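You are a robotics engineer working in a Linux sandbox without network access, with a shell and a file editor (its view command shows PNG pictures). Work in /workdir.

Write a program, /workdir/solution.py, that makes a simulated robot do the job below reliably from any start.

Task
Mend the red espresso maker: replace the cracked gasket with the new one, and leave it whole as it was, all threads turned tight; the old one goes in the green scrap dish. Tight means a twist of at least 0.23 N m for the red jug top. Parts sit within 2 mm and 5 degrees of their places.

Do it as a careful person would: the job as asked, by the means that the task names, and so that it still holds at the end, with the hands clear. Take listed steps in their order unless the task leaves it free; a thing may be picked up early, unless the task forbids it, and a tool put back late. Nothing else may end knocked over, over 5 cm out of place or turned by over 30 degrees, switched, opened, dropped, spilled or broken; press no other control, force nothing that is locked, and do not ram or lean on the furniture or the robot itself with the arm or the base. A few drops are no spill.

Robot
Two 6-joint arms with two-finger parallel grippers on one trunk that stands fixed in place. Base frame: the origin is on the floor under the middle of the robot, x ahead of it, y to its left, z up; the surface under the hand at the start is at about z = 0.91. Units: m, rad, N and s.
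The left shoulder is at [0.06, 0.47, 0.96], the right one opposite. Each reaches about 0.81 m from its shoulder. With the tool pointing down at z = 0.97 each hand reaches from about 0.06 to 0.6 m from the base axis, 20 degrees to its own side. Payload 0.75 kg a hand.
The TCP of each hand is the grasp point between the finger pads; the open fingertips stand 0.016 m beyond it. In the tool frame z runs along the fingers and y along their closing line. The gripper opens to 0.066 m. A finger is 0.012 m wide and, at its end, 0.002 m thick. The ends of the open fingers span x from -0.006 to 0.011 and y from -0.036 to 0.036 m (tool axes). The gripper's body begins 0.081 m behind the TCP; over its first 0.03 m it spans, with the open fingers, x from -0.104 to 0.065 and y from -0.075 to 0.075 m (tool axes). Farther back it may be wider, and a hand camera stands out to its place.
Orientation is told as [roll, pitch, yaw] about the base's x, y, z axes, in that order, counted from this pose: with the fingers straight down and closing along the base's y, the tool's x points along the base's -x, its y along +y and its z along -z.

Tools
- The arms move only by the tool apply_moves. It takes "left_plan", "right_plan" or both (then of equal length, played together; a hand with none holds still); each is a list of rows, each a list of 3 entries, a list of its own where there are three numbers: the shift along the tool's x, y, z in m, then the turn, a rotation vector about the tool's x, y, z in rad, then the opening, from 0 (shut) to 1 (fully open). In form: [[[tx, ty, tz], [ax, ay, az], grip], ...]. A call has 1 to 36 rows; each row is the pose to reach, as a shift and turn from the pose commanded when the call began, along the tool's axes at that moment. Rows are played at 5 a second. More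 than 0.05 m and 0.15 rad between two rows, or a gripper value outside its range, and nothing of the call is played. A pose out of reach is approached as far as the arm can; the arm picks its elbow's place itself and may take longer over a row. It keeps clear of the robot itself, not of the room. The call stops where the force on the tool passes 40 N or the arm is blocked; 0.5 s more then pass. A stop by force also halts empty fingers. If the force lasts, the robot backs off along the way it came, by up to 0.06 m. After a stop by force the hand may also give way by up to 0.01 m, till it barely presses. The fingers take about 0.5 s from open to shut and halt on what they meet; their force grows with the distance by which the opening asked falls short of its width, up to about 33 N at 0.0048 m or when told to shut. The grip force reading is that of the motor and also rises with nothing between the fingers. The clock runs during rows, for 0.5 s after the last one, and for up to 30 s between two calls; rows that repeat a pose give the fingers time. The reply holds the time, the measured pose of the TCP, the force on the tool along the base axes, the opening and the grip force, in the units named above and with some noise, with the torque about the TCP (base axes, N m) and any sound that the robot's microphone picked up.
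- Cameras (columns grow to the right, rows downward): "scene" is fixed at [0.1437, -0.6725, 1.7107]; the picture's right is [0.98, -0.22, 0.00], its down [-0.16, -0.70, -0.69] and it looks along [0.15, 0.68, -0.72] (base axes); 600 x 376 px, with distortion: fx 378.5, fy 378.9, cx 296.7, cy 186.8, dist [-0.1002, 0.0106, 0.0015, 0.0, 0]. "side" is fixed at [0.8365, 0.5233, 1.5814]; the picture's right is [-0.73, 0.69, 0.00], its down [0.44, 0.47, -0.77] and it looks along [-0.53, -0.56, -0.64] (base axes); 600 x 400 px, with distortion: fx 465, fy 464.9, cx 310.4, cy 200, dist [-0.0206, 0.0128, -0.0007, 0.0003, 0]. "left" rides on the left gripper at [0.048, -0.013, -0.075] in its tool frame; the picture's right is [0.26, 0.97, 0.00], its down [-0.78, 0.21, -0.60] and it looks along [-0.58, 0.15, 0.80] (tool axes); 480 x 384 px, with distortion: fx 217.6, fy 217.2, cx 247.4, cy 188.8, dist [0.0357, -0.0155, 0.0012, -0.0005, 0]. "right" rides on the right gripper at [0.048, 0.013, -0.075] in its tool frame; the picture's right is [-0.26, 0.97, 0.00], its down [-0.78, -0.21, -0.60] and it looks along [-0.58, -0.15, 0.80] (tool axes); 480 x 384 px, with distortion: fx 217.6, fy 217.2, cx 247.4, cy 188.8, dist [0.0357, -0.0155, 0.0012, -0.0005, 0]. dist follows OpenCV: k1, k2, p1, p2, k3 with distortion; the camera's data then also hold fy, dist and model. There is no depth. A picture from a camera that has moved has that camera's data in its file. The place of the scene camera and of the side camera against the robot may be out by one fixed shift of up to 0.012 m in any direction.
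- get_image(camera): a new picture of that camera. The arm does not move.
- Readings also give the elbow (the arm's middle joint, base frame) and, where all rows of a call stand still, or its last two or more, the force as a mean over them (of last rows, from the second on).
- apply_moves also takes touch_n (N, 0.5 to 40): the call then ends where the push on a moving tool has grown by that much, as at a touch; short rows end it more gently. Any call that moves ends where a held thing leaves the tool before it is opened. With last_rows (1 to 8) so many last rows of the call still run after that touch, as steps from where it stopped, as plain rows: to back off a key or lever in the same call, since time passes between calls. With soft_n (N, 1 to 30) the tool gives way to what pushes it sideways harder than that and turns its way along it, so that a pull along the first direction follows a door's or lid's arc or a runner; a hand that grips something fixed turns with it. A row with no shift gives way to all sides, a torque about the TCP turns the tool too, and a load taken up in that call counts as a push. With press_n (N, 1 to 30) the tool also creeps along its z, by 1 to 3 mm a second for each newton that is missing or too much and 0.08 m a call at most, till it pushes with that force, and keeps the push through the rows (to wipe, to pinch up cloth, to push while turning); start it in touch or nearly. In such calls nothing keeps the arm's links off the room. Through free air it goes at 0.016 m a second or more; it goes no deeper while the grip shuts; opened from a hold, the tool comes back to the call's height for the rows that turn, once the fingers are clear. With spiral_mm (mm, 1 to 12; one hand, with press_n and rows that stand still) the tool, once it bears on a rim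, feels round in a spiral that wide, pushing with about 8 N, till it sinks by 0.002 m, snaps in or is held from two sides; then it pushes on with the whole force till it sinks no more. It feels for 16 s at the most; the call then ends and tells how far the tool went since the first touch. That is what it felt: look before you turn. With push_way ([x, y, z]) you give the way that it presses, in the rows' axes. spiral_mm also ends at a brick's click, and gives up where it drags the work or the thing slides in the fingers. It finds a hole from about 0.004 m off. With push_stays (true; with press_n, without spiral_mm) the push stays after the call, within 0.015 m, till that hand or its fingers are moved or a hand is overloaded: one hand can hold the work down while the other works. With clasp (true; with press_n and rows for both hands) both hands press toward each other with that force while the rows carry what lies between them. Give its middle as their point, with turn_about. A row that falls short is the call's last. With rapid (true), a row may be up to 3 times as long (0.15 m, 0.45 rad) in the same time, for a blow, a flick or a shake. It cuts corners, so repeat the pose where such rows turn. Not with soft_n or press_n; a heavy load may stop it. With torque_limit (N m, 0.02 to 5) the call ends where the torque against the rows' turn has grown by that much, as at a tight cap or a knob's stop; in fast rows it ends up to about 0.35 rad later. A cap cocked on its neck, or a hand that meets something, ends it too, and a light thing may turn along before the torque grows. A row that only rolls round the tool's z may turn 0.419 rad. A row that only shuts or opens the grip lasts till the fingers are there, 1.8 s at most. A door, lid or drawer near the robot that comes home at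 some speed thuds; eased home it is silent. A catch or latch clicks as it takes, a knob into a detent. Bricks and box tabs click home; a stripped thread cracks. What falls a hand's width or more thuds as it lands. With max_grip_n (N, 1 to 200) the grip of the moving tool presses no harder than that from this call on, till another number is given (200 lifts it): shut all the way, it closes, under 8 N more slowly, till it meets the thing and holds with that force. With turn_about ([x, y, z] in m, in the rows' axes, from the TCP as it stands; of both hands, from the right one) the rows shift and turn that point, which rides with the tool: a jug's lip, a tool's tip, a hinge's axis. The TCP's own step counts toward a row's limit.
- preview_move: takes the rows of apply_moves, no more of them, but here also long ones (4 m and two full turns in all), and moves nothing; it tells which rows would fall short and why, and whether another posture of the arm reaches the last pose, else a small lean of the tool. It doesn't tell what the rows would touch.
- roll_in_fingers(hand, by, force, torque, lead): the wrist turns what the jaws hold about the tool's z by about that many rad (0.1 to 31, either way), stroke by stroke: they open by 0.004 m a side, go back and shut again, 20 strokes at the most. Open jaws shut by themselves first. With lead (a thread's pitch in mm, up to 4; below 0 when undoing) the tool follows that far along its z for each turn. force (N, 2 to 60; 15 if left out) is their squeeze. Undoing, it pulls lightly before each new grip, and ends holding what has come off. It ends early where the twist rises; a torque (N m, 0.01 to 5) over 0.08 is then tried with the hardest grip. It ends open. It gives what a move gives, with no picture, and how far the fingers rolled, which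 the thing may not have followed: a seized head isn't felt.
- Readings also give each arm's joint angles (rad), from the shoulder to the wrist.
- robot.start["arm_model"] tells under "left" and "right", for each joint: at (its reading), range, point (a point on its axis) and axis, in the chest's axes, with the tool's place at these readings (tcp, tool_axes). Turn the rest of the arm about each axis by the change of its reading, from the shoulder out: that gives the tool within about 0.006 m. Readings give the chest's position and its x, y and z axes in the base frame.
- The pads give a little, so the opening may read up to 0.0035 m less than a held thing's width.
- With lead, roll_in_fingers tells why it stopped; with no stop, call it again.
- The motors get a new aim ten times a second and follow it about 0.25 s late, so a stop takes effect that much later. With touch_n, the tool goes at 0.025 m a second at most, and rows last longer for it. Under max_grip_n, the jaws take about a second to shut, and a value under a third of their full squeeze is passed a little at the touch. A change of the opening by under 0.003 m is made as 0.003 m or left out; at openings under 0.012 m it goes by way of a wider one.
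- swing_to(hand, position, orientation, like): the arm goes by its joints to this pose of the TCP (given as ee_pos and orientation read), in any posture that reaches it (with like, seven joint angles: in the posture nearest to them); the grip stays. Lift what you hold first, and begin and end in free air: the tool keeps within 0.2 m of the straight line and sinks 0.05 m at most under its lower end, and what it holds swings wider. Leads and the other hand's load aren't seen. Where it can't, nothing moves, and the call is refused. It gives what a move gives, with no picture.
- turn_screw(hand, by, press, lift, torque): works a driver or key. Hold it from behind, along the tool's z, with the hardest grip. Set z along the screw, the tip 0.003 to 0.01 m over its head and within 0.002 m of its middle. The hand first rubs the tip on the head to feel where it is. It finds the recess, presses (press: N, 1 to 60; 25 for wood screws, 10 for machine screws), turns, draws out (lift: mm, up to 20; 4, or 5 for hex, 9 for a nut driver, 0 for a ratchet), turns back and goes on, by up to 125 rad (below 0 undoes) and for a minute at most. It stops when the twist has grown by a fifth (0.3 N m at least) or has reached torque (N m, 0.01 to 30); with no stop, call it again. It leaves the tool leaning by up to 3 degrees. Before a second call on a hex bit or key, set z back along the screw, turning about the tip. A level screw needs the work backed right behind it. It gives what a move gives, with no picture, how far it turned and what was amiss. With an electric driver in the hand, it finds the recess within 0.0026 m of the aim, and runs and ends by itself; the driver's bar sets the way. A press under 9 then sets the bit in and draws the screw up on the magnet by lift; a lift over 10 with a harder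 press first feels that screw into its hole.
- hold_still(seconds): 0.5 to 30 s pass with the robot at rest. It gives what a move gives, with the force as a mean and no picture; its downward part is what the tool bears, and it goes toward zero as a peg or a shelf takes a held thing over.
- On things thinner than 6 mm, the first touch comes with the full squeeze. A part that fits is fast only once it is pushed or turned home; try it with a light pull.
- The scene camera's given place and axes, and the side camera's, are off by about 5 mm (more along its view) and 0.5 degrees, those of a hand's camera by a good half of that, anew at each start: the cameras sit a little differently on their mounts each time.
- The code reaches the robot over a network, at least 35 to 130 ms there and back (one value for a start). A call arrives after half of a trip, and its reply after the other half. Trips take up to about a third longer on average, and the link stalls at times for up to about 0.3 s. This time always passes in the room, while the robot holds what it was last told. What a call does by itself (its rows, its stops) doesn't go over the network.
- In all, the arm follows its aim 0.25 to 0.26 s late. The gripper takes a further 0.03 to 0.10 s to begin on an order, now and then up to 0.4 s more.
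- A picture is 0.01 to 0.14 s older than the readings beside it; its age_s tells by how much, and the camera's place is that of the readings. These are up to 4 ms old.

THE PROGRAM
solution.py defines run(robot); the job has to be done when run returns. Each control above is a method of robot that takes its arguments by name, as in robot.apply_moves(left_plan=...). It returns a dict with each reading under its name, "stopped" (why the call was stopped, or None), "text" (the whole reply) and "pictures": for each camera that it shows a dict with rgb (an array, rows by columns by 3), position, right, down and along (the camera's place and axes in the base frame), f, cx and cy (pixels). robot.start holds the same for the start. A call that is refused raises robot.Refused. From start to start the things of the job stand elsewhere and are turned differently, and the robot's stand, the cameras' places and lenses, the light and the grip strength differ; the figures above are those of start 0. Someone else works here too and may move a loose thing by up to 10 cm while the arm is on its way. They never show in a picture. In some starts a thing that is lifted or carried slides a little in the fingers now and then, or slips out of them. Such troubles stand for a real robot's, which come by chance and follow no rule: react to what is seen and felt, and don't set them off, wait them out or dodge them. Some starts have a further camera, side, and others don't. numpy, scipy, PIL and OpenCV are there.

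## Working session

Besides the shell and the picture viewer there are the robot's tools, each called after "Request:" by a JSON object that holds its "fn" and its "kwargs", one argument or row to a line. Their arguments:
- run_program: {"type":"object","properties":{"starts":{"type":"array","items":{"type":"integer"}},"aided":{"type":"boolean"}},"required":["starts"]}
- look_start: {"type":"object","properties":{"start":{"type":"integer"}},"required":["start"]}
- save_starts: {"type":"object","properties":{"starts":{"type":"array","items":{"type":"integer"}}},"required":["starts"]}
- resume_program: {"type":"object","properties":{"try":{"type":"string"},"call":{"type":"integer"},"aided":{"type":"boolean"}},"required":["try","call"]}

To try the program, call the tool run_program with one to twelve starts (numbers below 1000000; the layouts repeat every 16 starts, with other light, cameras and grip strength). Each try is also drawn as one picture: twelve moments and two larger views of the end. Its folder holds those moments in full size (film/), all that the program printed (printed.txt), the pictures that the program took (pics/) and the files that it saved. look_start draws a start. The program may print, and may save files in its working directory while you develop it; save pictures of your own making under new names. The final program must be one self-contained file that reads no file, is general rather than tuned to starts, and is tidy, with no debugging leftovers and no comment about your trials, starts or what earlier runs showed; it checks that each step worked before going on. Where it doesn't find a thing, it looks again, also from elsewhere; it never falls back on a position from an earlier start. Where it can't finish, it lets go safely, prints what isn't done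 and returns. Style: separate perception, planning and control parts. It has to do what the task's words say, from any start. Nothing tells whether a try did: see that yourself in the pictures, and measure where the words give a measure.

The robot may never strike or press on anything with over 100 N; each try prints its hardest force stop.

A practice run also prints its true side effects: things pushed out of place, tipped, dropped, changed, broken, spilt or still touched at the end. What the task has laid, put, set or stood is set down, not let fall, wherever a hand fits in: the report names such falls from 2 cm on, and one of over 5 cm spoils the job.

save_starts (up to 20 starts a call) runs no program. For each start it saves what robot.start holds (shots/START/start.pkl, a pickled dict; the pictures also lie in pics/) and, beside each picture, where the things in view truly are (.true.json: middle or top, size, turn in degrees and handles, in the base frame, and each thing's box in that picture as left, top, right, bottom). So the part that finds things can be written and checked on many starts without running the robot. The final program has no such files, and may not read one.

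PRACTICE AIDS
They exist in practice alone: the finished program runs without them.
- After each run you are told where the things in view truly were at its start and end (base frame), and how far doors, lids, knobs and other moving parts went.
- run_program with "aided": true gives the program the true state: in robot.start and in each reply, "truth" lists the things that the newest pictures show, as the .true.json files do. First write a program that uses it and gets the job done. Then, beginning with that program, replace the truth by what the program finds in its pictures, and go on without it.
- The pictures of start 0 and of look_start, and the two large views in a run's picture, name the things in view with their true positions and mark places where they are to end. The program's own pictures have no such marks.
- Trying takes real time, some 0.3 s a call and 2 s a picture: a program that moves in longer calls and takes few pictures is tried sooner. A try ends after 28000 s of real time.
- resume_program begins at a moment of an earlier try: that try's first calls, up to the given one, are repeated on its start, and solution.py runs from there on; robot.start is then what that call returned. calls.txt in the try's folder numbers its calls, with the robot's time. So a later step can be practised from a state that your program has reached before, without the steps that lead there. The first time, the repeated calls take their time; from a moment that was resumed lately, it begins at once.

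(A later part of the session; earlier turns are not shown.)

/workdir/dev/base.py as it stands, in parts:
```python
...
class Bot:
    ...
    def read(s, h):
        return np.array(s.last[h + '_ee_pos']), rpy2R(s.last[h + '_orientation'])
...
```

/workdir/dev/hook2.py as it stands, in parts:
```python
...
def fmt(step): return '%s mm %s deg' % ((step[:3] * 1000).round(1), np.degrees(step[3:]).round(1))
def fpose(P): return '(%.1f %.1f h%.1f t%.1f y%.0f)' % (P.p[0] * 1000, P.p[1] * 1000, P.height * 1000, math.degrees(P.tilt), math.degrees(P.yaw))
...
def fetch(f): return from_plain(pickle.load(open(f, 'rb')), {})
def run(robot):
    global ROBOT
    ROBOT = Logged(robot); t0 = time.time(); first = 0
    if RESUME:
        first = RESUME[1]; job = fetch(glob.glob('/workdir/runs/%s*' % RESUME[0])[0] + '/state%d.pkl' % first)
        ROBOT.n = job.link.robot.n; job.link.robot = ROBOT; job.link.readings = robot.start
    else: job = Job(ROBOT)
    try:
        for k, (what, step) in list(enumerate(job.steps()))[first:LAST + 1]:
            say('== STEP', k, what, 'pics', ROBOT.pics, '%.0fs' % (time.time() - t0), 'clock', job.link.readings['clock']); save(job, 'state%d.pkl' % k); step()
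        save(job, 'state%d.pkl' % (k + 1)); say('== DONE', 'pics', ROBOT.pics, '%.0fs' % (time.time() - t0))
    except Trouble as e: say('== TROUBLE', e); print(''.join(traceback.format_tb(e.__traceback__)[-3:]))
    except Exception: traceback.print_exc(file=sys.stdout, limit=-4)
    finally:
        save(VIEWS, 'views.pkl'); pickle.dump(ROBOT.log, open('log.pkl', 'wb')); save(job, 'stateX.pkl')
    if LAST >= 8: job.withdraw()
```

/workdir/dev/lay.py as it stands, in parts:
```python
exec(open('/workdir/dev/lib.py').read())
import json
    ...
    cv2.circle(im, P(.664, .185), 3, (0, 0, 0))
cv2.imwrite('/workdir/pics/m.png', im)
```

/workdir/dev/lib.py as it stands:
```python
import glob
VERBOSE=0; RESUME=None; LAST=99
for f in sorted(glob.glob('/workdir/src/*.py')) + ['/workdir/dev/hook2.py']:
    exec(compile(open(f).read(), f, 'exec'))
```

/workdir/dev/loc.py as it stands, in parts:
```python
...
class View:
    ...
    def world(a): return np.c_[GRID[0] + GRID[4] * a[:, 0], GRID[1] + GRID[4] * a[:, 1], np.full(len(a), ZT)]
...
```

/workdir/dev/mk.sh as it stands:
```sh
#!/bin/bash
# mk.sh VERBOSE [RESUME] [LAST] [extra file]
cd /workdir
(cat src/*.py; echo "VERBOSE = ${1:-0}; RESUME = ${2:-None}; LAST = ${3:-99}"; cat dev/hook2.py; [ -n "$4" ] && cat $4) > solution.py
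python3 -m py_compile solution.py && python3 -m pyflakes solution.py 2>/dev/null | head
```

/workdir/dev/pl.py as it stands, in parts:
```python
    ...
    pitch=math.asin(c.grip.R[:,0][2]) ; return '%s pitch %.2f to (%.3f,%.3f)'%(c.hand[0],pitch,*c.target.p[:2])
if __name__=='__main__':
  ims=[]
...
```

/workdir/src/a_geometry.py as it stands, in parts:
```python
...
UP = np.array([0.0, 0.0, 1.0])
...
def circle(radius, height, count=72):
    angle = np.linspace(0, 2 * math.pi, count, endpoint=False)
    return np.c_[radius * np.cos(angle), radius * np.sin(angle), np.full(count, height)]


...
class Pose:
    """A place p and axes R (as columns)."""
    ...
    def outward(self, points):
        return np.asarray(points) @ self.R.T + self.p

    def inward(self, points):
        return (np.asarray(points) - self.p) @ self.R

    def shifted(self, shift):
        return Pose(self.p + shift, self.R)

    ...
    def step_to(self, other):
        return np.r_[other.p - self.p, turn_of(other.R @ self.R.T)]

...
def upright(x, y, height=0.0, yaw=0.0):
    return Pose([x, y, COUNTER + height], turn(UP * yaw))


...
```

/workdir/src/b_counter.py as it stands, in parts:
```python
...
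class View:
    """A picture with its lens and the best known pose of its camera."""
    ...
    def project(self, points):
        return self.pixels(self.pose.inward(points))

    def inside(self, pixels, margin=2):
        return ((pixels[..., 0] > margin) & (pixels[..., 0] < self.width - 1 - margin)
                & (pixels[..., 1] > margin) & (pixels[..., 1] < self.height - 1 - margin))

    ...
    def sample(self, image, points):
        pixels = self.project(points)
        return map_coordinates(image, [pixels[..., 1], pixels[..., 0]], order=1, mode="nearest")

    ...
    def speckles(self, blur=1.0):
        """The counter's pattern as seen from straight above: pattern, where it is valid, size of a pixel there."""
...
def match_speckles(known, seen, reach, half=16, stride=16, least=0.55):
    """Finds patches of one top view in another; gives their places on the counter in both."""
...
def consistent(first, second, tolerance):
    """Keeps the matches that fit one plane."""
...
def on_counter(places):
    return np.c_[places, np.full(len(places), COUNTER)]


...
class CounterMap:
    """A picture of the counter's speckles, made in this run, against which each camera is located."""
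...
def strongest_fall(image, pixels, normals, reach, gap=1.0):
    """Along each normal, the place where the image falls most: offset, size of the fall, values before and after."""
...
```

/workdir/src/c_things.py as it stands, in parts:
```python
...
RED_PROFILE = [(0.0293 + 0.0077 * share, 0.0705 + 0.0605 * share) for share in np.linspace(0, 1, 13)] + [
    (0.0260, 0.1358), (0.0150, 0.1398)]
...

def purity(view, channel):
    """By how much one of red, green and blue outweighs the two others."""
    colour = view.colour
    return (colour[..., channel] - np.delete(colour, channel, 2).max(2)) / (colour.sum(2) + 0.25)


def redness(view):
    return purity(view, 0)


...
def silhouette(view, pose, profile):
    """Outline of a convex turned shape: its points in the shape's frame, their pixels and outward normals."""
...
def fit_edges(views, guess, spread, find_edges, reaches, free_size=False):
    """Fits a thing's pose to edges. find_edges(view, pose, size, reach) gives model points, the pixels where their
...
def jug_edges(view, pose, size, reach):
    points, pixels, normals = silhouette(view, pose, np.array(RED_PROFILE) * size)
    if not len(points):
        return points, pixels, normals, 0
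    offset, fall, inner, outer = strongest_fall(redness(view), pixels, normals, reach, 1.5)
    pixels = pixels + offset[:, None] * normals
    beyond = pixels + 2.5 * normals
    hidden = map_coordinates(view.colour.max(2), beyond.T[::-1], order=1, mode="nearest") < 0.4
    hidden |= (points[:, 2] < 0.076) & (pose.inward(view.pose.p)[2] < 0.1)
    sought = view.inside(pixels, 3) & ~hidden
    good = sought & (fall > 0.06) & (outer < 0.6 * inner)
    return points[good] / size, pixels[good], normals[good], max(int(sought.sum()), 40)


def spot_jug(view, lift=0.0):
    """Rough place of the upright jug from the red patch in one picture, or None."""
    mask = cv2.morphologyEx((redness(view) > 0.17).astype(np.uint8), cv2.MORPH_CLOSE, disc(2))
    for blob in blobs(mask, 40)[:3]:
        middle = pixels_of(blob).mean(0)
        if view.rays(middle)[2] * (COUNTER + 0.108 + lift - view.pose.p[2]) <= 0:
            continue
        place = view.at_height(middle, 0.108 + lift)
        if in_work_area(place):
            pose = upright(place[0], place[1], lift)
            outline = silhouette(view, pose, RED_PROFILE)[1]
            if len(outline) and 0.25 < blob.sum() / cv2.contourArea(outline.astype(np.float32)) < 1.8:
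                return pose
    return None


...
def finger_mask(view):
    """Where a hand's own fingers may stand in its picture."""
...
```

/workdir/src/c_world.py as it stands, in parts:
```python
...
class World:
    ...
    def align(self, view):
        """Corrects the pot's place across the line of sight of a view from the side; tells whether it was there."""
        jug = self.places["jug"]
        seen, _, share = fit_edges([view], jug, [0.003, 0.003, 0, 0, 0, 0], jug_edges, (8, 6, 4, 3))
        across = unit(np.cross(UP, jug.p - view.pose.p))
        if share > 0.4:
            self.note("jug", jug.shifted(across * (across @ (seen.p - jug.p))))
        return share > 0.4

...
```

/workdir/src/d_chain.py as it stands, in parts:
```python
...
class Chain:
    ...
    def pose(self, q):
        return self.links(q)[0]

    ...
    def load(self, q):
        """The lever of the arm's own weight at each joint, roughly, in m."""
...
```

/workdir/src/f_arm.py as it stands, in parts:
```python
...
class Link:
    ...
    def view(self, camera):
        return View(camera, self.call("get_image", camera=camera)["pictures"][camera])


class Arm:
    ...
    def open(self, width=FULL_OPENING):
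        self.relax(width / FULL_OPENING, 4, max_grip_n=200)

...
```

```bash
cd /workdir; head -40 runs/030_start0/printed.txt | cut -c1-200; cat > dev/vw.py <<'E'
exec(open('/workdir/dev/lib.py').read())
def rundir(run): return sorted(glob.glob('/workdir/runs/%s*' % run))[-1]
def views(run): return fetch(rundir(run) + '/views.pkl')
def state(run, k='X'): return fetch(rundir(run) + '/state%s.pkl' % k)
def draw(v, sets=(), scale=2, crop=None, gamma=0.7):
    im = (255 * (v.rgb / 255.) ** gamma).astype(np.uint8)
    im = cv2.resize(im, None, fx=scale, fy=scale, interpolation=cv2.INTER_CUBIC)
    for pts, col in sets:
        for u in v.project(np.asarray(pts).reshape(-1, 3)):
            if abs(u).max() < 5000: cv2.circle(im, tuple(((u + 0.5) * scale - 0.5).round().astype(int).tolist()), 1, col, -1)
    if crop is not None:
        c = ((v.project(crop[0]) + 0.5) * scale).astype(int); h = crop[1]
        im = cv2.copyMakeBorder(im, 2 * h, 2 * h, 2 * h, 2 * h, cv2.BORDER_CONSTANT)[c[1] + h:c[1] + 3 * h, c[0] + h:c[0] + 3 * h].copy()
    cv2.putText(im, '%s %s' % (getattr(v, 'n', ''), v.camera), (4, 14), 0, 0.5, (255, 255, 0), 1)
    return im
def sheet(ims, cols, out='/workdir/pics/m.png'):
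    h = max(i.shape[0] for i in ims); w = max(i.shape[1] for i in ims)
    M = np.zeros((h * ((len(ims) + cols - 1) // cols), w * cols, 3), np.uint8)
    for k, i in enumerate(ims): M[k // cols * h:k // cols * h + i.shape[0], k % cols * w:k % cols * w + i.shape[1]] = i
    cv2.imwrite(out, M[..., ::-1])
if __name__ == '__main__' and len(sys.argv) > 2 and sys.argv[0].endswith('vw.py'):
    lo, hi = int(sys.argv[2]), int(sys.argv[3]); vs = [v for v in views(sys.argv[1]) if lo <= v.n <= hi]
    sheet([draw(v, scale=float(sys.argv[4]) if len(sys.argv) > 4 else 1) for v in vs], min(len(vs), int(sys.argv[5]) if len(sys.argv) > 5 else 4))
E
python3 dev/vw.py 030 13 70 0.8
```

```text
0 == STEP 0 find the things pics 0 0s clock 0.0000
14 size 1.0025 0.9238
14 == STEP 1 take the jug off pics 7 49s clock 19.6000
14 setup left (381.5 121.5 h0.0 t0.0 y16) 48.0000
14 carry jug left True (381.5 121.5 h0.0 t0.0 y16)
17    recheck jug True (381.5 121.6 h-0.0 t0.0 y44) T [0.387, 0.123, 1.013] y-136.0 t0 [0.959, 1.066]
19    settle True 1 [-1.4 -0.4  0.4] mm [ 0.1  0.4 -0.1] deg
20    recheck jug True (381.6 121.6 h0.0 t0.0 y44) T [0.387, 0.123, 1.013] y-136.0 t0 [0.959, 1.066]
22    settle True 2 [-0.2 -0.8 -0.5] mm [ 0.2 -0.1 -0.1] deg
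23    shut 0.0151
25    held jug (381.2 122.4 h6.8 t0.7 y16) guess (380.6 122.2 h6.5 t0.7 y16) T [0.391, 0.118, 1.019] y-164.0 t1 [0.965, 1.074]
29    settle True 3 [-1.   0.7 -1.8] mm [ 0.  -0.3 -0.1] deg
30    held jug (380.2 123.4 h6.3 t0.3 y16) guess (380.2 123.4 h6.2 t0.3 y16) T [0.389, 0.119, 1.019] y-164.0 t0 [0.965, 1.073]
32    held jug (380.4 121.9 h0.5 t0.3 y16) guess (380.5 121.7 h0.7 t0.3 y16) T [0.388, 0.119, 1.013] y-164.0 t0 [0.959, 1.067]
32 jug height 0.0005
35    recheck jug True (379.4 123.3 h0.0 t0.0 y16) T [0.388, 0.12, 1.013] y-164.0 t0 [0.959, 1.066]
37    align True (380.3 122.3 h0.0 t0.0 y16) T [0.377, 0.117, 0.939] y-164.0 t0 [0.91, 0.968]
40    settle True 2 [-2.  -0.9 -1.4] mm [ 0.1 -0.4 -0.1] deg
41    align True (378.7 124.0 h0.0 t0.0 y16) T [0.377, 0.117, 0.939] y-164.0 t0 [0.91, 0.968]
44    settle True 2 [ 0.3 -0.9  0.7] mm [-0.1  0.2 -0.3] deg
45    align True (378.6 124.1 h0.0 t0.0 y16) T [0.377, 0.117, 0.939] y-164.0 t0 [0.91, 0.968]
47    settle True 1 [-0.3 -0.7 -0.3] mm [0.5 0.  0.1] deg
48    align True (379.1 123.6 h0.0 t0.0 y16) T [0.377, 0.117, 0.939] y-164.0 t0 [0.91, 0.968]
55    settle True 6 [-0.5  0.4  0.9] mm [-0.2 -0.1 -0. ] deg
56    shut 0.0622
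56 holder 0.0622
61    recheck jug False (379.1 123.6 h0.0 t0.0 y16) T [0.388, 0.118, 1.013] y-164.0 t0 [0.959, 1.066]
61 == TROUBLE the jug is not where it was
  File "solution.py", line 1950, in take_jug_off
    self.crank(worker, 1, CRANK_SPAN, LOOSENING_TORQUE)
    ~~~~~~~~~~^^^^^^^^^^^^^^^^^^^^^^^^^^^^^^^^^^^^^^^^^
  File "solution.py", line 1918, in crank
    jug = hands.confirm(arm, "jug")
  File "solution.py", line 1708, in confirm
    raise Missing(name)

63 STOPPED stopped (right hand): the force on the tool passed its limit at 40 N (the readings are from after the stop); the commanded pose is now the measured on
Traceback (most recent call last):
  File "solution.py", line 1451, in call
    reply = getattr(self.robot, name)(**arguments)
```

View /workdir/pics/m.png

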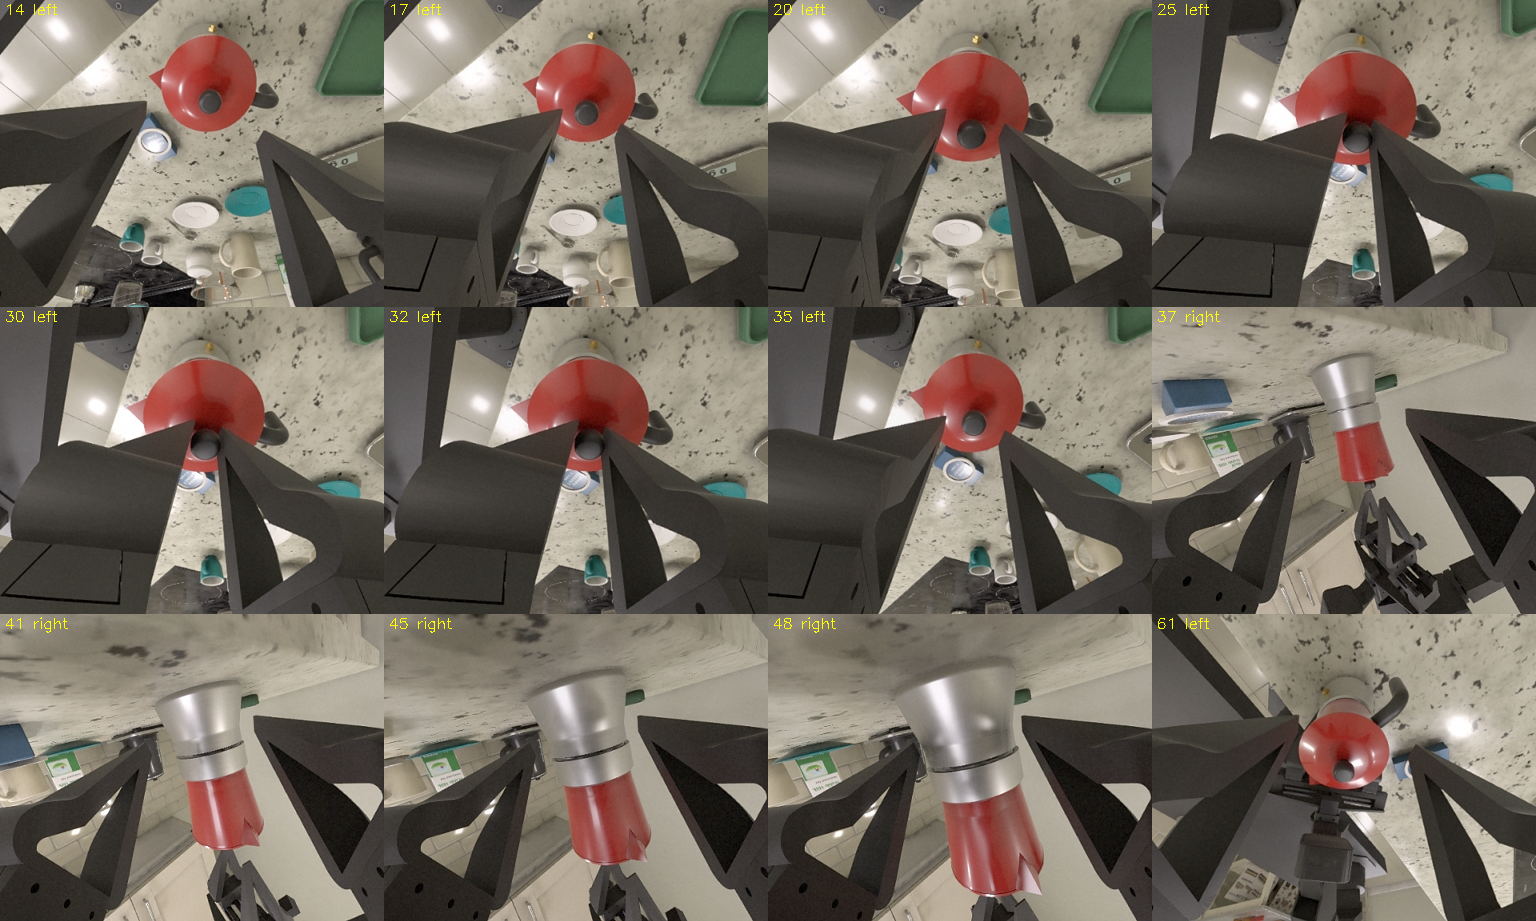

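```bash
cd /workdir; cat > /tmp/t.py <<'E'
exec(open('/workdir/dev/vw.py').read())
v=[v for v in views('030') if v.n==61][0]; job=state('030'); g=job.world.places['jug']
print(v.located, fpose(v.tool), fmt(v.told.step_to(v.pose)))
for reach in ((25,15,8,4,3),(8,4,3)):
    j,s,share=fit_edges([v],g,[.01,.01,0,0,0,0],jug_edges,reach); print(fpose(j),share)
pts,px,n,sought=jug_edges(v,j,1,3); print(len(pts),sought)
im=draw(v,[(j.outward(silhouette(v,j,RED_PROFILE)[0]),(0,255,0))],4)
for u in px: cv2.circle(im,tuple(((u+.5)*4).astype(int).tolist()),2,(255,255,0),-1)
r=cv2.resize(cv2.cvtColor(np.clip(redness(v)*500,0,255).astype(np.uint8),cv2.COLOR_GRAY2RGB),None,fx=4,fy=4)
sheet([im[200:1000,500:1400],r[200:1000,500:1400]],2)
E
python3 /tmp/t.py
```

```text
True (399.9 143.9 h180.7 t179.6 y47) [-6.5 -0.3  0.8] mm [ 3.9 -4.7  0.8] deg
(369.5 111.9 h0.0 t0.0 y16) 0.2698412698412698
(378.9 122.6 h0.0 t0.0 y16) 0.5081967213114754
42 61
```

View /workdir/pics/m.png

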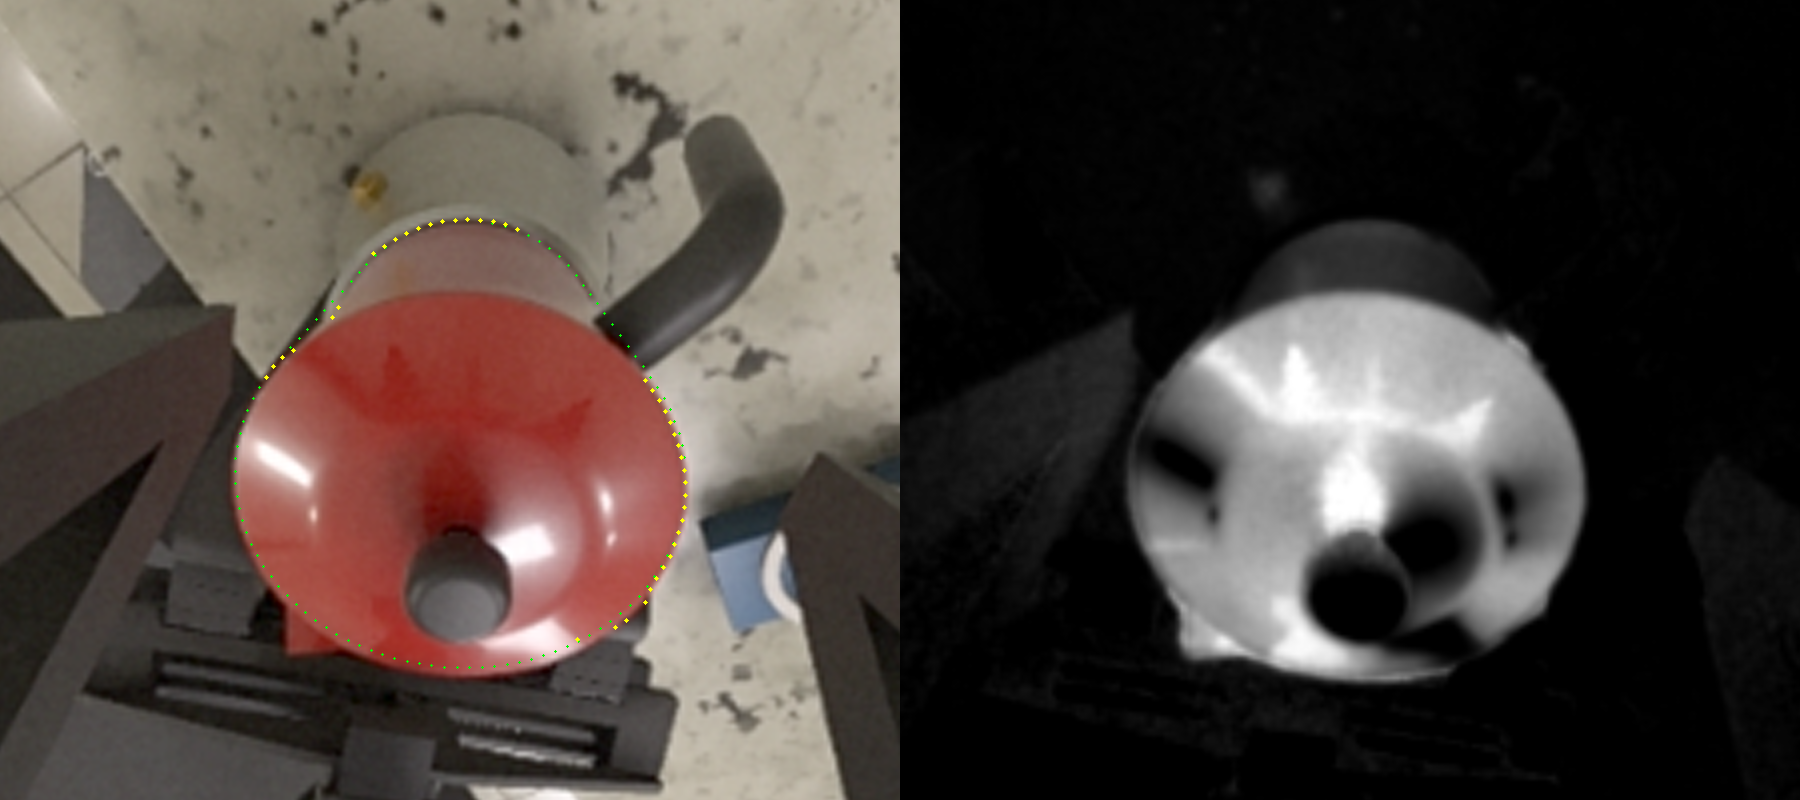

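```bash
cd /workdir; python3 - <<'E'
s=open('src/c_things.py').read()
a=s.index("    offset, fall, inner, outer = strongest_fall(redness(view)"); b=s.index("def spot_jug")
s=s[:a]+'''    image = redness(view) if reach < 5 else 2 * np.clip(redness(view), 0.02, 0.13) - 0.04
    hidden = view.sample(finger_mask(view), pose.outward(points)) > 0
    hidden |= (points[:, 2] < 0.076) & (pose.inward(view.pose.p)[2] < 0.1)
    offset, fall, inner, outer = strongest_fall(image, pixels, normals, reach, 1.5)
    pixels = pixels + offset[:, None] * normals
    sought = view.inside(pixels, 3) & ~hidden
    good = sought & (fall > 0.05) & (outer < 0.6 * inner)
    return points[good] / size, pixels[good], normals[good], max(int(sought.sum()), 40)


'''+s[b:]
open('src/c_things.py','w').write(s)
E
cat > /tmp/t.py <<'E'
exec(open('/workdir/dev/vw.py').read())
for v in views('030')[6:]:
    g=upright(.381,.122,0.006 if v.n in(25,30) else 0)
    out=[]
    for d in ((0,0),(.012,0),(-.008,.008)):
        j,s,share=fit_edges([v],g.shifted([*d,0]),[.01,.01,0,0,0,0],jug_edges,(25,15,8,4,3)); out.append('%s %.2f'%(fpose(j)[:13],share))
    print(v.n,*out)
def surv(s):
    start,vs,truth=pickle.load(open('/workdir/dev/surv%d.pkl'%s,'rb')); cm=CounterMap()
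    for cam,rgb,f,c,d,tp,tR,p,R,o,q,m in vs:
        v=View(cam,dict(rgb=rgb,f=f[0],fy=f[1],cx=c[0],cy=c[1],dist=d,position=tp,right=tR[:,0],down=tR[:,1],along=tR[:,2]))
        v.pose=Pose(p,R); v.opening=o; v.q=q; v.mount=Pose(m['p'],m['R']); v.located=True; cm.views.append(v)
    return start,cm,truth
for s in range(16):
    st,cm,T=surv(s); c=T['two-cup boiler']['centre']; out=[]
    for v in cm.views:
        g=spot_jug(v)
        if g is None: out.append('      -      '); continue
        j,_,share=fit_edges([v],g,[.01,.01,0,0,0,0],jug_edges,(25,15,8,4,3)); out.append('%4.0f %3.0f %.2f'%(*(j.p-c)[:2]*1000,share))
    print(s,' |'.join(out))
E
python3 /tmp/t.py
```

```text
14 (381.5 121.5  0.89 (381.5 121.5  0.89 (381.5 121.5  0.89
17 (381.5 121.7  0.88 (381.5 121.7  0.88 (381.5 121.7  0.88
20 (381.6 121.6  0.91 (381.6 121.6  0.91 (381.6 121.6  0.91
25 (382.5 121.3  0.91 (382.5 121.3  0.91 (382.5 121.3  0.91
30 (380.4 122.7  0.92 (380.4 122.7  0.92 (380.4 122.7  0.92
32 (380.0 122.5  0.91 (380.0 122.5  0.91 (380.0 122.5  0.91
35 (379.4 123.3  0.82 (379.4 123.3  0.82 (379.4 123.3  0.82
37 (379.3 121.4  0.57 (379.2 121.4  0.58 (379.3 121.4  0.57
41 (379.0 121.9  0.51 (379.0 121.9  0.50 (379.0 121.9  0.51
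45 (378.1 123.6  0.58 (378.1 123.6  0.58 (378.1 123.6  0.58
48 (378.7 123.7  0.56 (378.7 123.7  0.56 (378.7 123.7  0.56
61 (378.2 122.5  0.43 (378.3 122.5  0.42 (378.3 122.7  0.42
0    5  10 0.80 |      -       |   3   7 0.80 |      -       |      -       |      -       |      -      
1   -1  -2 0.63 |      -       |  -4  -1 0.55 |      -       |      -       |      -       |      -      
2   -0  -1 0.86 |  -1  -1 0.79 |  -1  -1 0.88 |      -       |      -       |      -       |      -      
3   -2   5 0.57 |  -3   2 0.66 |  -3   3 0.84 |      -       |      -       |  -7   2 0.90 |      -      
4    3   0 0.64 |   2  -1 0.80 |   2  -1 0.90 |      -       |      -       |      -       |      -      
5   -0  -3 0.58 |      -       |  -0  -6 0.82 |      -       |      -       |  -1  -4 0.84 |      -      
6    6   2 0.75 |   3   1 0.80 |   3   2 0.88 |      -       |      -       | -15  -7 0.00 |      -      
7    6   4 0.62 |   4   1 0.56 |   4   1 0.65 |      -       |      -       |      -       |      -      
8    1   3 0.81 |      -       |   0   1 0.85 |      -       |      -       |      -       |      -      
9    4   0 0.70 |   2  -1 0.67 |   2  -0 0.87 |      -       |      -       |      -       |      -      
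10   -4   1 0.64 |      -       |  -4  -1 0.74 |      -       |      -       | -14  22 0.00 |      -      
11    7   2 0.87 |      -       |      -       |   7   1 0.85 |      -       |      -       |      -      
12    1  -1 0.74 |      -       |      -       |      -       |      -       |  -1  -2 0.76 |      -      
13    1   1 0.58 |      -       |   1  -2 0.77 |      -       |      -       |      -       |      -      
14   -1   3 0.69 |      -       |  -1   1 0.82 |      -       |      -       |  -4   4 0.96 |      -      
15    3  -2 0.77 |      -       |   2  -3 0.91 |      -       |      -       |      -       |      -      
```

```bash
cd /workdir; cat > /tmp/t.py <<'E'
exec(open('/workdir/dev/vw.py').read())
job=state('030'); cm=job.world.counter
for v in views('030')[6:]:
    g=upright(.380,.122,0.006 if v.n in(25,30) else 0)
    j,s,share=fit_edges([v],g,[.01,.01,0.003,0,0,0],jug_edges,(25,15,8,4,3))
    known,seen=match_speckles(cm.picture,v.speckles(0.8),4,14,12); k,s2=consistent(known,seen,0.001)
    print(v.n,fpose(j),'%.2f'%share,len(known),len(k),np.ptp(k,axis=0).round(2),(k-s2).std(0)*1000, fmt((v.tool@v.mount).step_to(v.pose)))
im=draw(v,[(j.outward(silhouette(v,j,RED_PROFILE)[0]),(0,255,0)),(on_counter(k),(255,0,255))],2)
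sheet([im],1)
E
python3 /tmp/t.py
```

```text
14 (381.5 121.5 h0.0 t0.0 y0) 0.89 961 817 [0.6  0.79] [0.2347 0.2208] [ 0.1 -0.1 -0.6] mm [0. 0. 0.] deg
17 (381.5 121.7 h-0.0 t0.0 y0) 0.88 672 517 [0.56 0.56] [0.3127 0.2471] [-0.  0. -0.] mm [-0. -0. -0.] deg
20 (381.5 121.6 h0.4 t0.0 y-0) 0.91 606 446 [0.57 0.54] [0.2571 0.251 ] [ 0. -0.  0.] mm [0. 0. 0.] deg
25 (382.4 121.3 h7.2 t0.0 y-0) 0.95 466 407 [0.55 0.67] [0.2467 0.265 ] [ 0. -0.  0.] mm [-0.  0.  0.] deg
30 (380.4 122.7 h6.5 t0.0 y-0) 0.95 478 403 [0.55 0.67] [0.2384 0.2698] [ 0. -0.  0.] mm [ 0.  0. -0.] deg
32 (379.9 122.5 h1.1 t0.0 y0) 0.98 456 383 [0.54 0.67] [0.259  0.2898] [ 0.  0. -0.] mm [-0.  0. -0.] deg
35 (379.3 123.3 h0.5 t0.0 y0) 0.84 731 586 [0.56 0.73] [0.2462 0.3389] [-0. -0. -0.] mm [ 0. -0.  0.] deg
37 (386.3 130.3 h5.1 t0.0 y0) 0.91 281 185 [0.25 0.37] [0.3766 0.5354] [-0.  0. -0.] mm [ 0. -0. -0.] deg
41 (382.3 126.4 h4.8 t0.0 y-0) 0.89 135 95 [0.25 0.25] [0.3551 0.2837] [-0.  0.  0.] mm [-0.  0. -0.] deg
45 (381.6 125.7 h4.4 t0.0 y0) 0.87 167 124 [0.25 0.25] [0.3591 0.347 ] [-0.  0.  0.] mm [-0.  0. -0.] deg
48 (380.9 124.9 h3.8 t0.0 y-0) 0.80 164 132 [0.25 0.3 ] [0.3139 0.324 ] [ 0.  0. -0.] mm [ 0. -0.  0.] deg
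61 (378.4 123.1 h3.5 t0.0 y0) 0.66 518 443 [0.31 0.74] [0.2785 0.3298] [-0. -0.  0.] mm [0. 0. 0.] deg
```

View /workdir/pics/m.png

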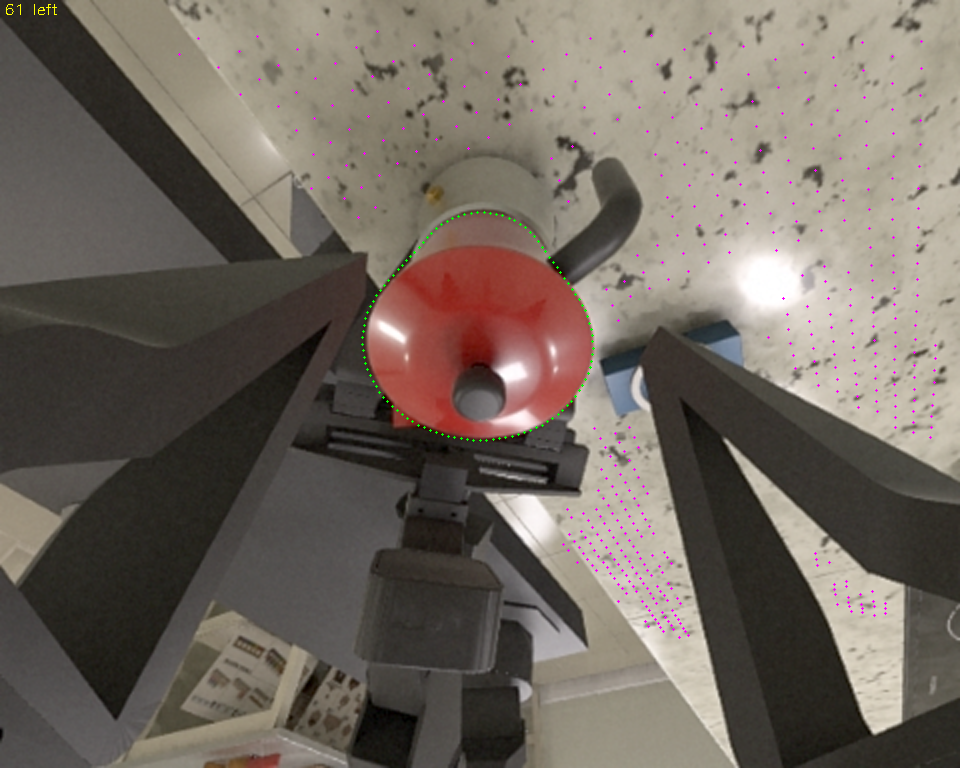

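```bash
cd /workdir; python3 - <<'E'
s=open('src/c_things.py').read()
s=s.replace('''def purity(view, channel):
    """By how much one of red, green and blue outweighs the two others."""
    colour = view.colour
    return (colour[..., channel] - np.delete(colour, channel, 2).max(2)) / (colour.sum(2) + 0.25)
''','''def purity(view, channel, least_light=0.0):
    """By how much one of red, green and blue outweighs the two others."""
    colour = view.colour
    return (colour[..., channel] - np.delete(colour, channel, 2).max(2)) / (colour.sum(2).clip(least_light) + 0.25)
''')
s=s.replace('''    image = redness(view) if reach < 5 else 2 * np.clip(redness(view), 0.02, 0.13) - 0.04
''','''    image = purity(view, 0, 1.3)
    if reach > 5:
        image = 2 * np.clip(image - 0.02, 0, 0.1)
''')
open('src/c_things.py','w').write(s)
E
python3 /tmp/t.py | cut -c1-50
```

```text
14 (381.5 121.6 h0.1 t0.0 y0) 0.93 961 817 [0.6  0
17 (381.5 121.7 h0.0 t0.0 y-0) 0.91 672 517 [0.56 
20 (381.5 121.6 h0.5 t0.0 y-0) 0.95 606 446 [0.57 
25 (382.4 121.4 h7.2 t0.0 y-0) 1.00 466 407 [0.55 
30 (380.4 122.7 h6.7 t0.0 y-0) 1.00 478 403 [0.55 
32 (379.9 122.6 h1.1 t0.0 y-0) 1.00 456 383 [0.54 
35 (379.3 123.4 h0.7 t0.0 y0) 0.92 731 586 [0.56 0
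37 (386.3 130.3 h5.2 t0.0 y-0) 0.95 281 185 [0.25 
41 (382.2 126.4 h4.9 t0.0 y0) 0.86 135 95 [0.25 0.
45 (381.6 125.7 h4.6 t0.0 y0) 0.87 167 124 [0.25 0
48 (380.8 124.9 h4.1 t0.0 y0) 0.86 164 132 [0.25 0
61 (378.3 122.4 h1.9 t0.0 y0) 0.65 518 443 [0.31 0
```

```bash
cd /workdir; cat > /tmp/t2.py <<'E'
exec(open('/workdir/dev/vw.py').read())
vs=views('030'); ims=[]
for n in (61,41,35):
    v=[v for v in vs if v.n==n][0]; g=upright(.379,.123)
    j,s,share=fit_edges([v],g,[.01,.01,0,0,0,0],jug_edges,(25,15,8,4,3)); print(fpose(j),share)
    pts,px,nn,sought=jug_edges(v,j,1,3); print(len(pts),sought)
    im=draw(v,[(j.outward(silhouette(v,j,RED_PROFILE)[0]),(0,255,0))],4)
    for u in px: cv2.circle(im,tuple(((u+.5)*4).astype(int).tolist()),2,(255,255,0),-1)
    c=(v.project(j.p+UP*.11)*4).astype(int); ims.append(im[max(c[1]-320,0):c[1]+320,c[0]-300:c[0]+300])
sheet(ims,3)
E
python3 /tmp/t2.py
```

```text
(377.9 121.1 h0.0 t0.0 y0) 0.4818181818181818
92 110
(378.9 121.7 h0.0 t0.0 y0) 0.5125
77 80
(379.4 123.3 h0.0 t0.0 y-0) 0.9195402298850575
82 87
```

View /workdir/pics/m.png

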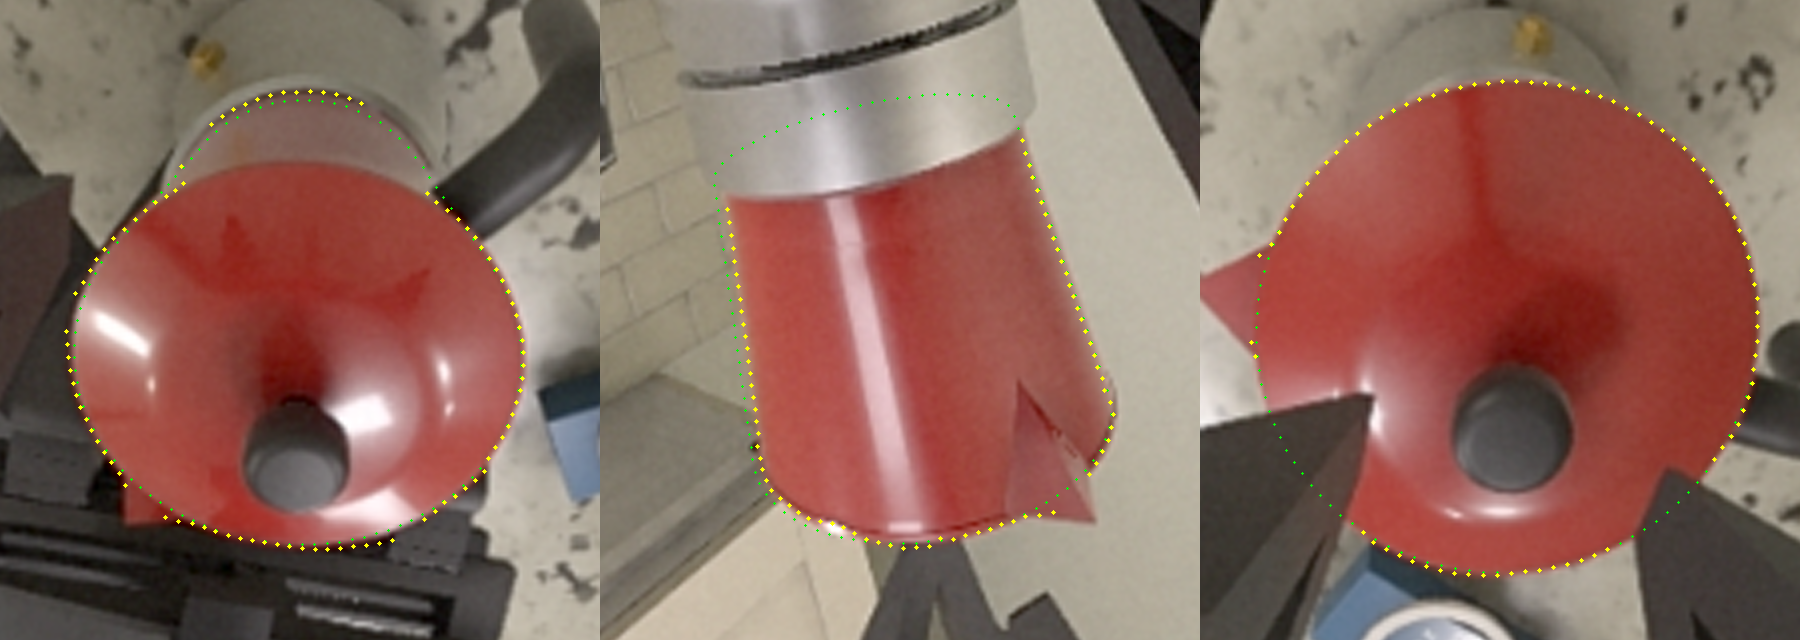

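```bash
cd /workdir; python3 - <<'E'
s=open('src/c_things.py').read()
s=s.replace('''    hidden = view.sample(finger_mask(view), pose.outward(points)) > 0
    hidden |= (points[:, 2] < 0.076) & (pose.inward(view.pose.p)[2] < 0.1)
''','''    hidden = (view.sample(finger_mask(view), pose.outward(points)) > 0) | (points[:, 2] < 0.076)
''')
s=s.replace("return points[good] / size, pixels[good], normals[good], max(int(sought.sum()), 40)","return points[good] / size, pixels[good], 0.6 * normals[good], max(int(sought.sum()), 40)")
open('src/c_things.py','w').write(s)
s=open('src/c_world.py').read()
s=s.replace("fit_edges([view], jug, [0.003, 0.003, 0, 0, 0, 0], jug_edges, (8, 6, 4, 3))","fit_edges([view], jug, [0.003, 0.003, 0.003, 0, 0, 0], jug_edges, (12, 8, 4, 3))")
open('src/c_world.py','w').write(s)
E
python3 /tmp/t2.py; python3 /tmp/t.py | cut -c1-40; dev/mk.sh 1 '("030",1)'
```

```text
(377.6 120.7 h0.0 t0.0 y0) 0.797752808988764
81 89
(378.3 123.1 h0.0 t0.0 y-0) 0.9375
77 80
(379.4 123.3 h0.0 t0.0 y-0) 0.9310344827586207
82 87
14 (381.5 121.6 h0.2 t0.0 y0) 0.94 961 8
17 (381.5 121.7 h0.0 t0.0 y0) 0.91 672 5
20 (381.5 121.6 h0.5 t0.0 y0) 0.95 606 4
25 (382.4 121.4 h7.2 t0.0 y0) 1.00 466 4
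30 (380.4 122.7 h6.7 t0.0 y-0) 1.00 478 
32 (379.9 122.6 h1.1 t0.0 y0) 1.00 456 3
35 (379.3 123.3 h0.7 t0.0 y-0) 0.93 731 
37 (386.2 130.2 h5.2 t0.0 y0) 1.00 281 1
41 (382.2 126.3 h4.9 t0.0 y-0) 0.92 135 
45 (381.5 125.7 h4.5 t0.0 y-0) 0.92 167 
48 (380.8 124.9 h3.9 t0.0 y0) 0.87 164 1
61 (378.2 122.0 h1.8 t0.0 y-0) 0.82 518 
```

Request:
{"fn": "resume_program", "kwargs": {
  "try": "030_start0",
  "call": 14,
  "aided": true
}}

```text
start 0: the program crashed; ended at 139 s after 84 calls; force stops 0; side effects: sp boiler is still touched; picture: runs/031_start0/film.png
truly, at the start (base frame, m): two-cup boiler middle [0.379, 0.115, 0.939], turned -136.0 degrees; new gasket middle [0.442, -0.023, 0.932], turned -96.0 degrees; red jug top middle [0.387, 0.123, 1.013], turned -136.0 degrees; scrap top [0.485, 0.299, 0.914], turned 148.0 degrees; green scrap dish middle [0.485, 0.299, 0.919], turned 148.0 degrees; spares box middle [0.442, -0.023, 0.92], turned -96.0 degrees; kitchen scale tare button middle [0.664, 0.185, 0.929], slid to -0.0 (shut 0.0, open 0.002)
truly, at the end (base frame, m): two-cup boiler middle [0.375, 0.118, 0.94], turned -164.0 degrees; new gasket middle [0.442, -0.023, 0.932], turned -96.0 degrees; red jug top middle [0.363, 0.12, 1.015], turned -8.0 degrees; scrap top [0.485, 0.299, 0.914], turned 148.0 degrees; spares box middle [0.442, -0.023, 0.92], turned -96.0 degrees; green scrap dish middle [0.485, 0.299, 0.919], turned 148.0 degrees; pantry cupboard drawer middle [0.54, 0.285, 0.781], slid to 0.0 (shut 0.0, open 0.475); kitchen scale tare button middle [0.664, 0.185, 0.929], slid to -0.0 (shut 0.0, open 0.002); saucer middle [0.7, 0.05, 0.918], turned -90.0 degrees; top cutlery unit drawer middle [0.54, -0.148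, 0.78], slid to 0.0 (shut 0.0, open 0.475); saucer middle [0.68, -0.09, 0.918], turned -90.0 degrees; kitchen scale middle [0.75, 0.24, 0.919], turned -90.0 degrees; second cutlery unit drawer middle [0.54, -0.148, 0.637], slid to 0.0 (shut 0.0, open 0.475)
truly, parts that move: kitchen scale tare button slides from 0 (shut) to 2 (open) mm: -0 at the start, -0 to -0 on the way, -0 at the end; top cutlery unit drawer slides from 0 (shut) to 475 (open) mm: 0 at the start, 0 to 0 on the way, 0 at the end; pantry cupboard drawer slides from 0 (shut) to 475 (open) mm: 0 at the start, 0 to 0 on the way, 0 at the end; second cutlery unit drawer slides from 0 (shut) to 475 (open) mm: 0 at the start, 0 to 0 on the way, 0 at the end
 1.067]
87    settle True 2 [ 0.3  0.5 -0.7] mm [-0.2  0.1 -0. ] deg
88    shut 0.0151
89 STOPPED stopped in row 19 (left hand): the held thing left the tool; the commanded pose is now the measured one
90 twirl 4.6084 0.0002 0.0033
96    recheck jug True (376.5 126.0 h3.4 t0.0 y174) T [0.363, 0.12, 1.015] y-7.0 t1 [0.96, 1.07]
96 == TROUBLE the jug has moved
  File "solution.py", line 1940, in twirl
    self.hands.take(arm, "jug", Pose([0, 0, 0]).spun(spin) @ grip_on("jug", arm.hand, 0, 0))
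    ~~~~~~~~~~~~~~~^^^^^^^^^^^^^^^^^^^^^^^^^^^^^^^^^^^^^^^^^^^^^^^^^^^^^^^^^^^^^^^^^^^^^^^^^
  File "solution.py", line 1719, in take
    goal = self.confirm(arm, name) @ grip
           ~~~~~~~~~~~~^^^^^^^^^^^
  File "solution.py", line 1712, in confirm
    raise Setback(f"the {name} has moved")

Traceback (most recent call last):
  File "solution.py", line 1452, in call
    reply = getattr(self.robot, name)(**arguments)
  File "solution.py", line 2043, in f
    r = getattr(s.r, name)(**k)
Refused: it found no way there; nothing moved

During handling of the above exception, another exception occurred:

Traceback (most recent call last):
  File "solution.py", line 2127, in run
    if LAST >= 8: job.withdraw()
                  ~~~~~~~~~~~~^^
  File "solution.py", line 2030, in withdraw
    self.hands.retire(arm)
    ~~~~~~~~~~~~~~~~~^^^^^
  File "solution.py", line 1693, in retire
    self.travel(arm, rest)
    ~~~~~~~~~~~^^^^^^^^^^^
  File "solution.py", line 1686, in travel
    arm.swing(q - errors)
    ~~~~~~~~~^^^^^^^^^^^^
  File "solution.py", line 1619, in swing
    self.link.call("swing_to", hand=self.hand, position=pose.p.tolist(), orientation=orientation.tolist(),
    ~~~~~~~~~~~~~~^^^^^^^^^^^^^^^^^^^^^^^^^^^^^^^^^^^^^^^^^^^^^^^^^^^^^^^^^^^^^^^^^^^^^^^^^^^^^^^^^^^^^^^^
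  File "solution.py", line 1454, in call
    raise Trouble(f"{name} was refused: {refusal}")
<run_path>.Trouble: swing_to was refused: it found no way there; nothing moved
```

```bash
cd /workdir; sed -n '/holder/,/TROUBLE/p' runs/031_start0/printed.txt | cut -c1-170; cat > dev/lg.py <<'E'
import pickle,sys,glob
log=pickle.load(open(sorted(glob.glob('/workdir/runs/%s*'%sys.argv[1]))[-1]+'/log.pkl','rb'))
for n,name,k,r in log:
    if int(sys.argv[2])<=n<=int(sys.argv[3]):
        h=sys.argv[4] if len(sys.argv)>4 else 'left'
        if h=='text': print(n,name,k,r['text'])
        else: print(n,name[:5],{a:b for a,b in k.items() if a in('max_grip_n','camera','hand','touch_n')},r.get('clock'),r.get(h+'_ee_pos'),'F',r.get(h+'_force'),'T',r.get(h+'_torque'),'o',r.get(h+'_opening'),r.get(h+'_grasp_force'),'q',r.get(h+'_joint angles'))
E
python3 dev/lg.py 031 87 93;  python3 dev/lg.py 031 89 89 text
```

```text
55 holder 0.0621
60    recheck jug True (378.6 122.1 h0.0 t0.0 y18) T [0.389, 0.12, 1.013] y-164.0 t0 [0.959, 1.066]
62    settle True 1 [ 0.1 -0.1 -1. ] mm [-0.2 -0.1 -0.2] deg
63    recheck jug True (377.9 121.5 h0.0 t0.0 y16) T [0.388, 0.12, 1.013] y-164.0 t0 [0.959, 1.066]
65    settle True 1 [0.5 0.7 0.2] mm [ 0.3 -0.  -0.2] deg
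67 crank 0.0900 0.3181 0.0621
68 crank 0.1800 0.2920 0.0621
69 crank 0.2700 0.2823 0.0621
70 crank 0.3600 0.1566 0.0621
71 crank 0.4500 0.0504 0.0621
72 crank 0.5400 0.0765 0.0621
73 crank 0.6300 0.0791 0.0621
74 crank 0.7200 0.0993 0.0621
75 crank 0.8100 0.1122 0.0621
82    recheck jug True (378.4 122.6 h0.5 t0.0 y64) T [0.382, 0.126, 1.013] y-117.0 t0 [0.96, 1.067]
84    settle True 1 [-0.3  2.4  1.8] mm [ 0.1 -0.3  0.1] deg
85    recheck jug True (378.3 122.6 h0.5 t0.0 y64) T [0.382, 0.126, 1.013] y-117.0 t0 [0.96, 1.067]
87    settle True 2 [ 0.3  0.5 -0.7] mm [-0.2  0.1 -0. ] deg
88    shut 0.0151
89 STOPPED stopped in row 19 (left hand): the held thing left the tool; the commanded pose is now the measured one
90 twirl 4.6084 0.0002 0.0033
96    recheck jug True (376.5 126.0 h3.4 t0.0 y174) T [0.363, 0.12, 1.015] y-7.0 t1 [0.96, 1.07]
96 == TROUBLE the jug has moved
87 apply {} 119.7 [0.3738, 0.1208, 1.0714] F [4.0, -4.6, 2.3] T [0.06, 0.09, 0.02] o 0.033 0.1 q [0.794, 0.422, 0.0, 0.942, 0.108, 1.785, -2.285]
88 apply {'max_grip_n': 200} 121.1 [0.3737, 0.1206, 1.0714] F [7.2, -5.9, 5.2] T [0.27, 0.09, -0.03] o 0.0151 33.3 q [0.794, 0.422, 0.0, 0.944, 0.108, 1.784, -2.285]
89 apply {} 126.0 [0.3682, 0.1153, 1.0748] F [-2.4, 2.7, -1.8] T [-0.11, -0.13, 0.03] o 0.0 26.0 q [0.806, 0.422, 0.0, 0.932, 0.12, 1.789, 2.313]
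90 swing {'hand': 'left'} 126.9 [0.3684, 0.115, 1.0749] F [0.9, -0.6, 0.7] T [0.0, 0.02, 0.03] o 0.0 25.8 q [0.806, 0.422, 0.0, 0.932, 0.12, 1.789, 2.313]
91 apply {'max_grip_n': 200} 128.3 [0.3682, 0.1149, 1.0749] F [5.2, -3.9, 4.6] T [0.08, 0.08, -0.04] o 0.033 0.0 q [0.806, 0.422, 0.0, 0.934, 0.12, 1.787, 2.313]
92 apply {} 129.7 [0.3672, 0.1158, 1.1009] F [-7.7, 7.5, -6.1] T [-0.07, -0.13, 0.04] o 0.033 0.0 q [0.806, 0.457, 0.0, 0.785, 0.126, 1.904, 2.314]
93 swing {'hand': 'left'} 130.9 [0.3054, 0.1816, 1.1543] F [6.2, -6.5, 4.9] T [-0.1, -0.09, 0.0] o 0.033 0.0 q [0.805, 0.133, 0.0, 1.087, 0.126, 1.93, 2.314]
89 apply_moves {} clock: 126.0
left_ee_pos: [0.3682, 0.1153, 1.0748]
left_orientation: [0.082, 0.083, 1.485]
left_force: [-2.4, 2.7, -1.8]
left_torque: [-0.11, -0.13, 0.03]
left_opening: 0.0
left_grasp_force: 26.0
left_joint angles: [0.806, 0.422, 0.0, 0.932, 0.12, 1.789, 2.313]
left_elbow: [0.1829, 0.342, 1.2091]
right_ee_pos: [0.3588, 0.1127, 0.9575]
right_orientation: [0.047, -1.213, 0.808]
right_force: [0.5, 0.9, 1.1]
right_torque: [-0.01, 0.05, 0.04]
right_opening: 0.0621
right_grasp_force: 32.4
right_joint angles: [1.19, 0.585, 0.0, 1.508, 1.15, -0.342, -0.99]
right_elbow: [0.1401, -0.2701, 1.1769]
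left joints allow a turn about the tool's z of: [5.236, -0.698]
chest position: [-0.0, -0.0002, 0.96]
chest axes: [[1.0, 0.0, 0.0], [0.0, 1.0, 0.0001], [0.0, -0.0001, 1.0]]
stopped in row 19 (left hand): the held thing left the tool; the commanded pose is now the measured one
```

```bash
cd /workdir; python3 dev/vw.py 031 82 96 1.3 3; ls runs/031_start0/film
```

```text
00_0s.png
01_12s.png
02_25s.png
03_36s.png
04_49s.png
05_60s.png
06_71s.png
07_83s.png
08_96s.png
09_109s.png
10_126s.png
11_139s.png
```

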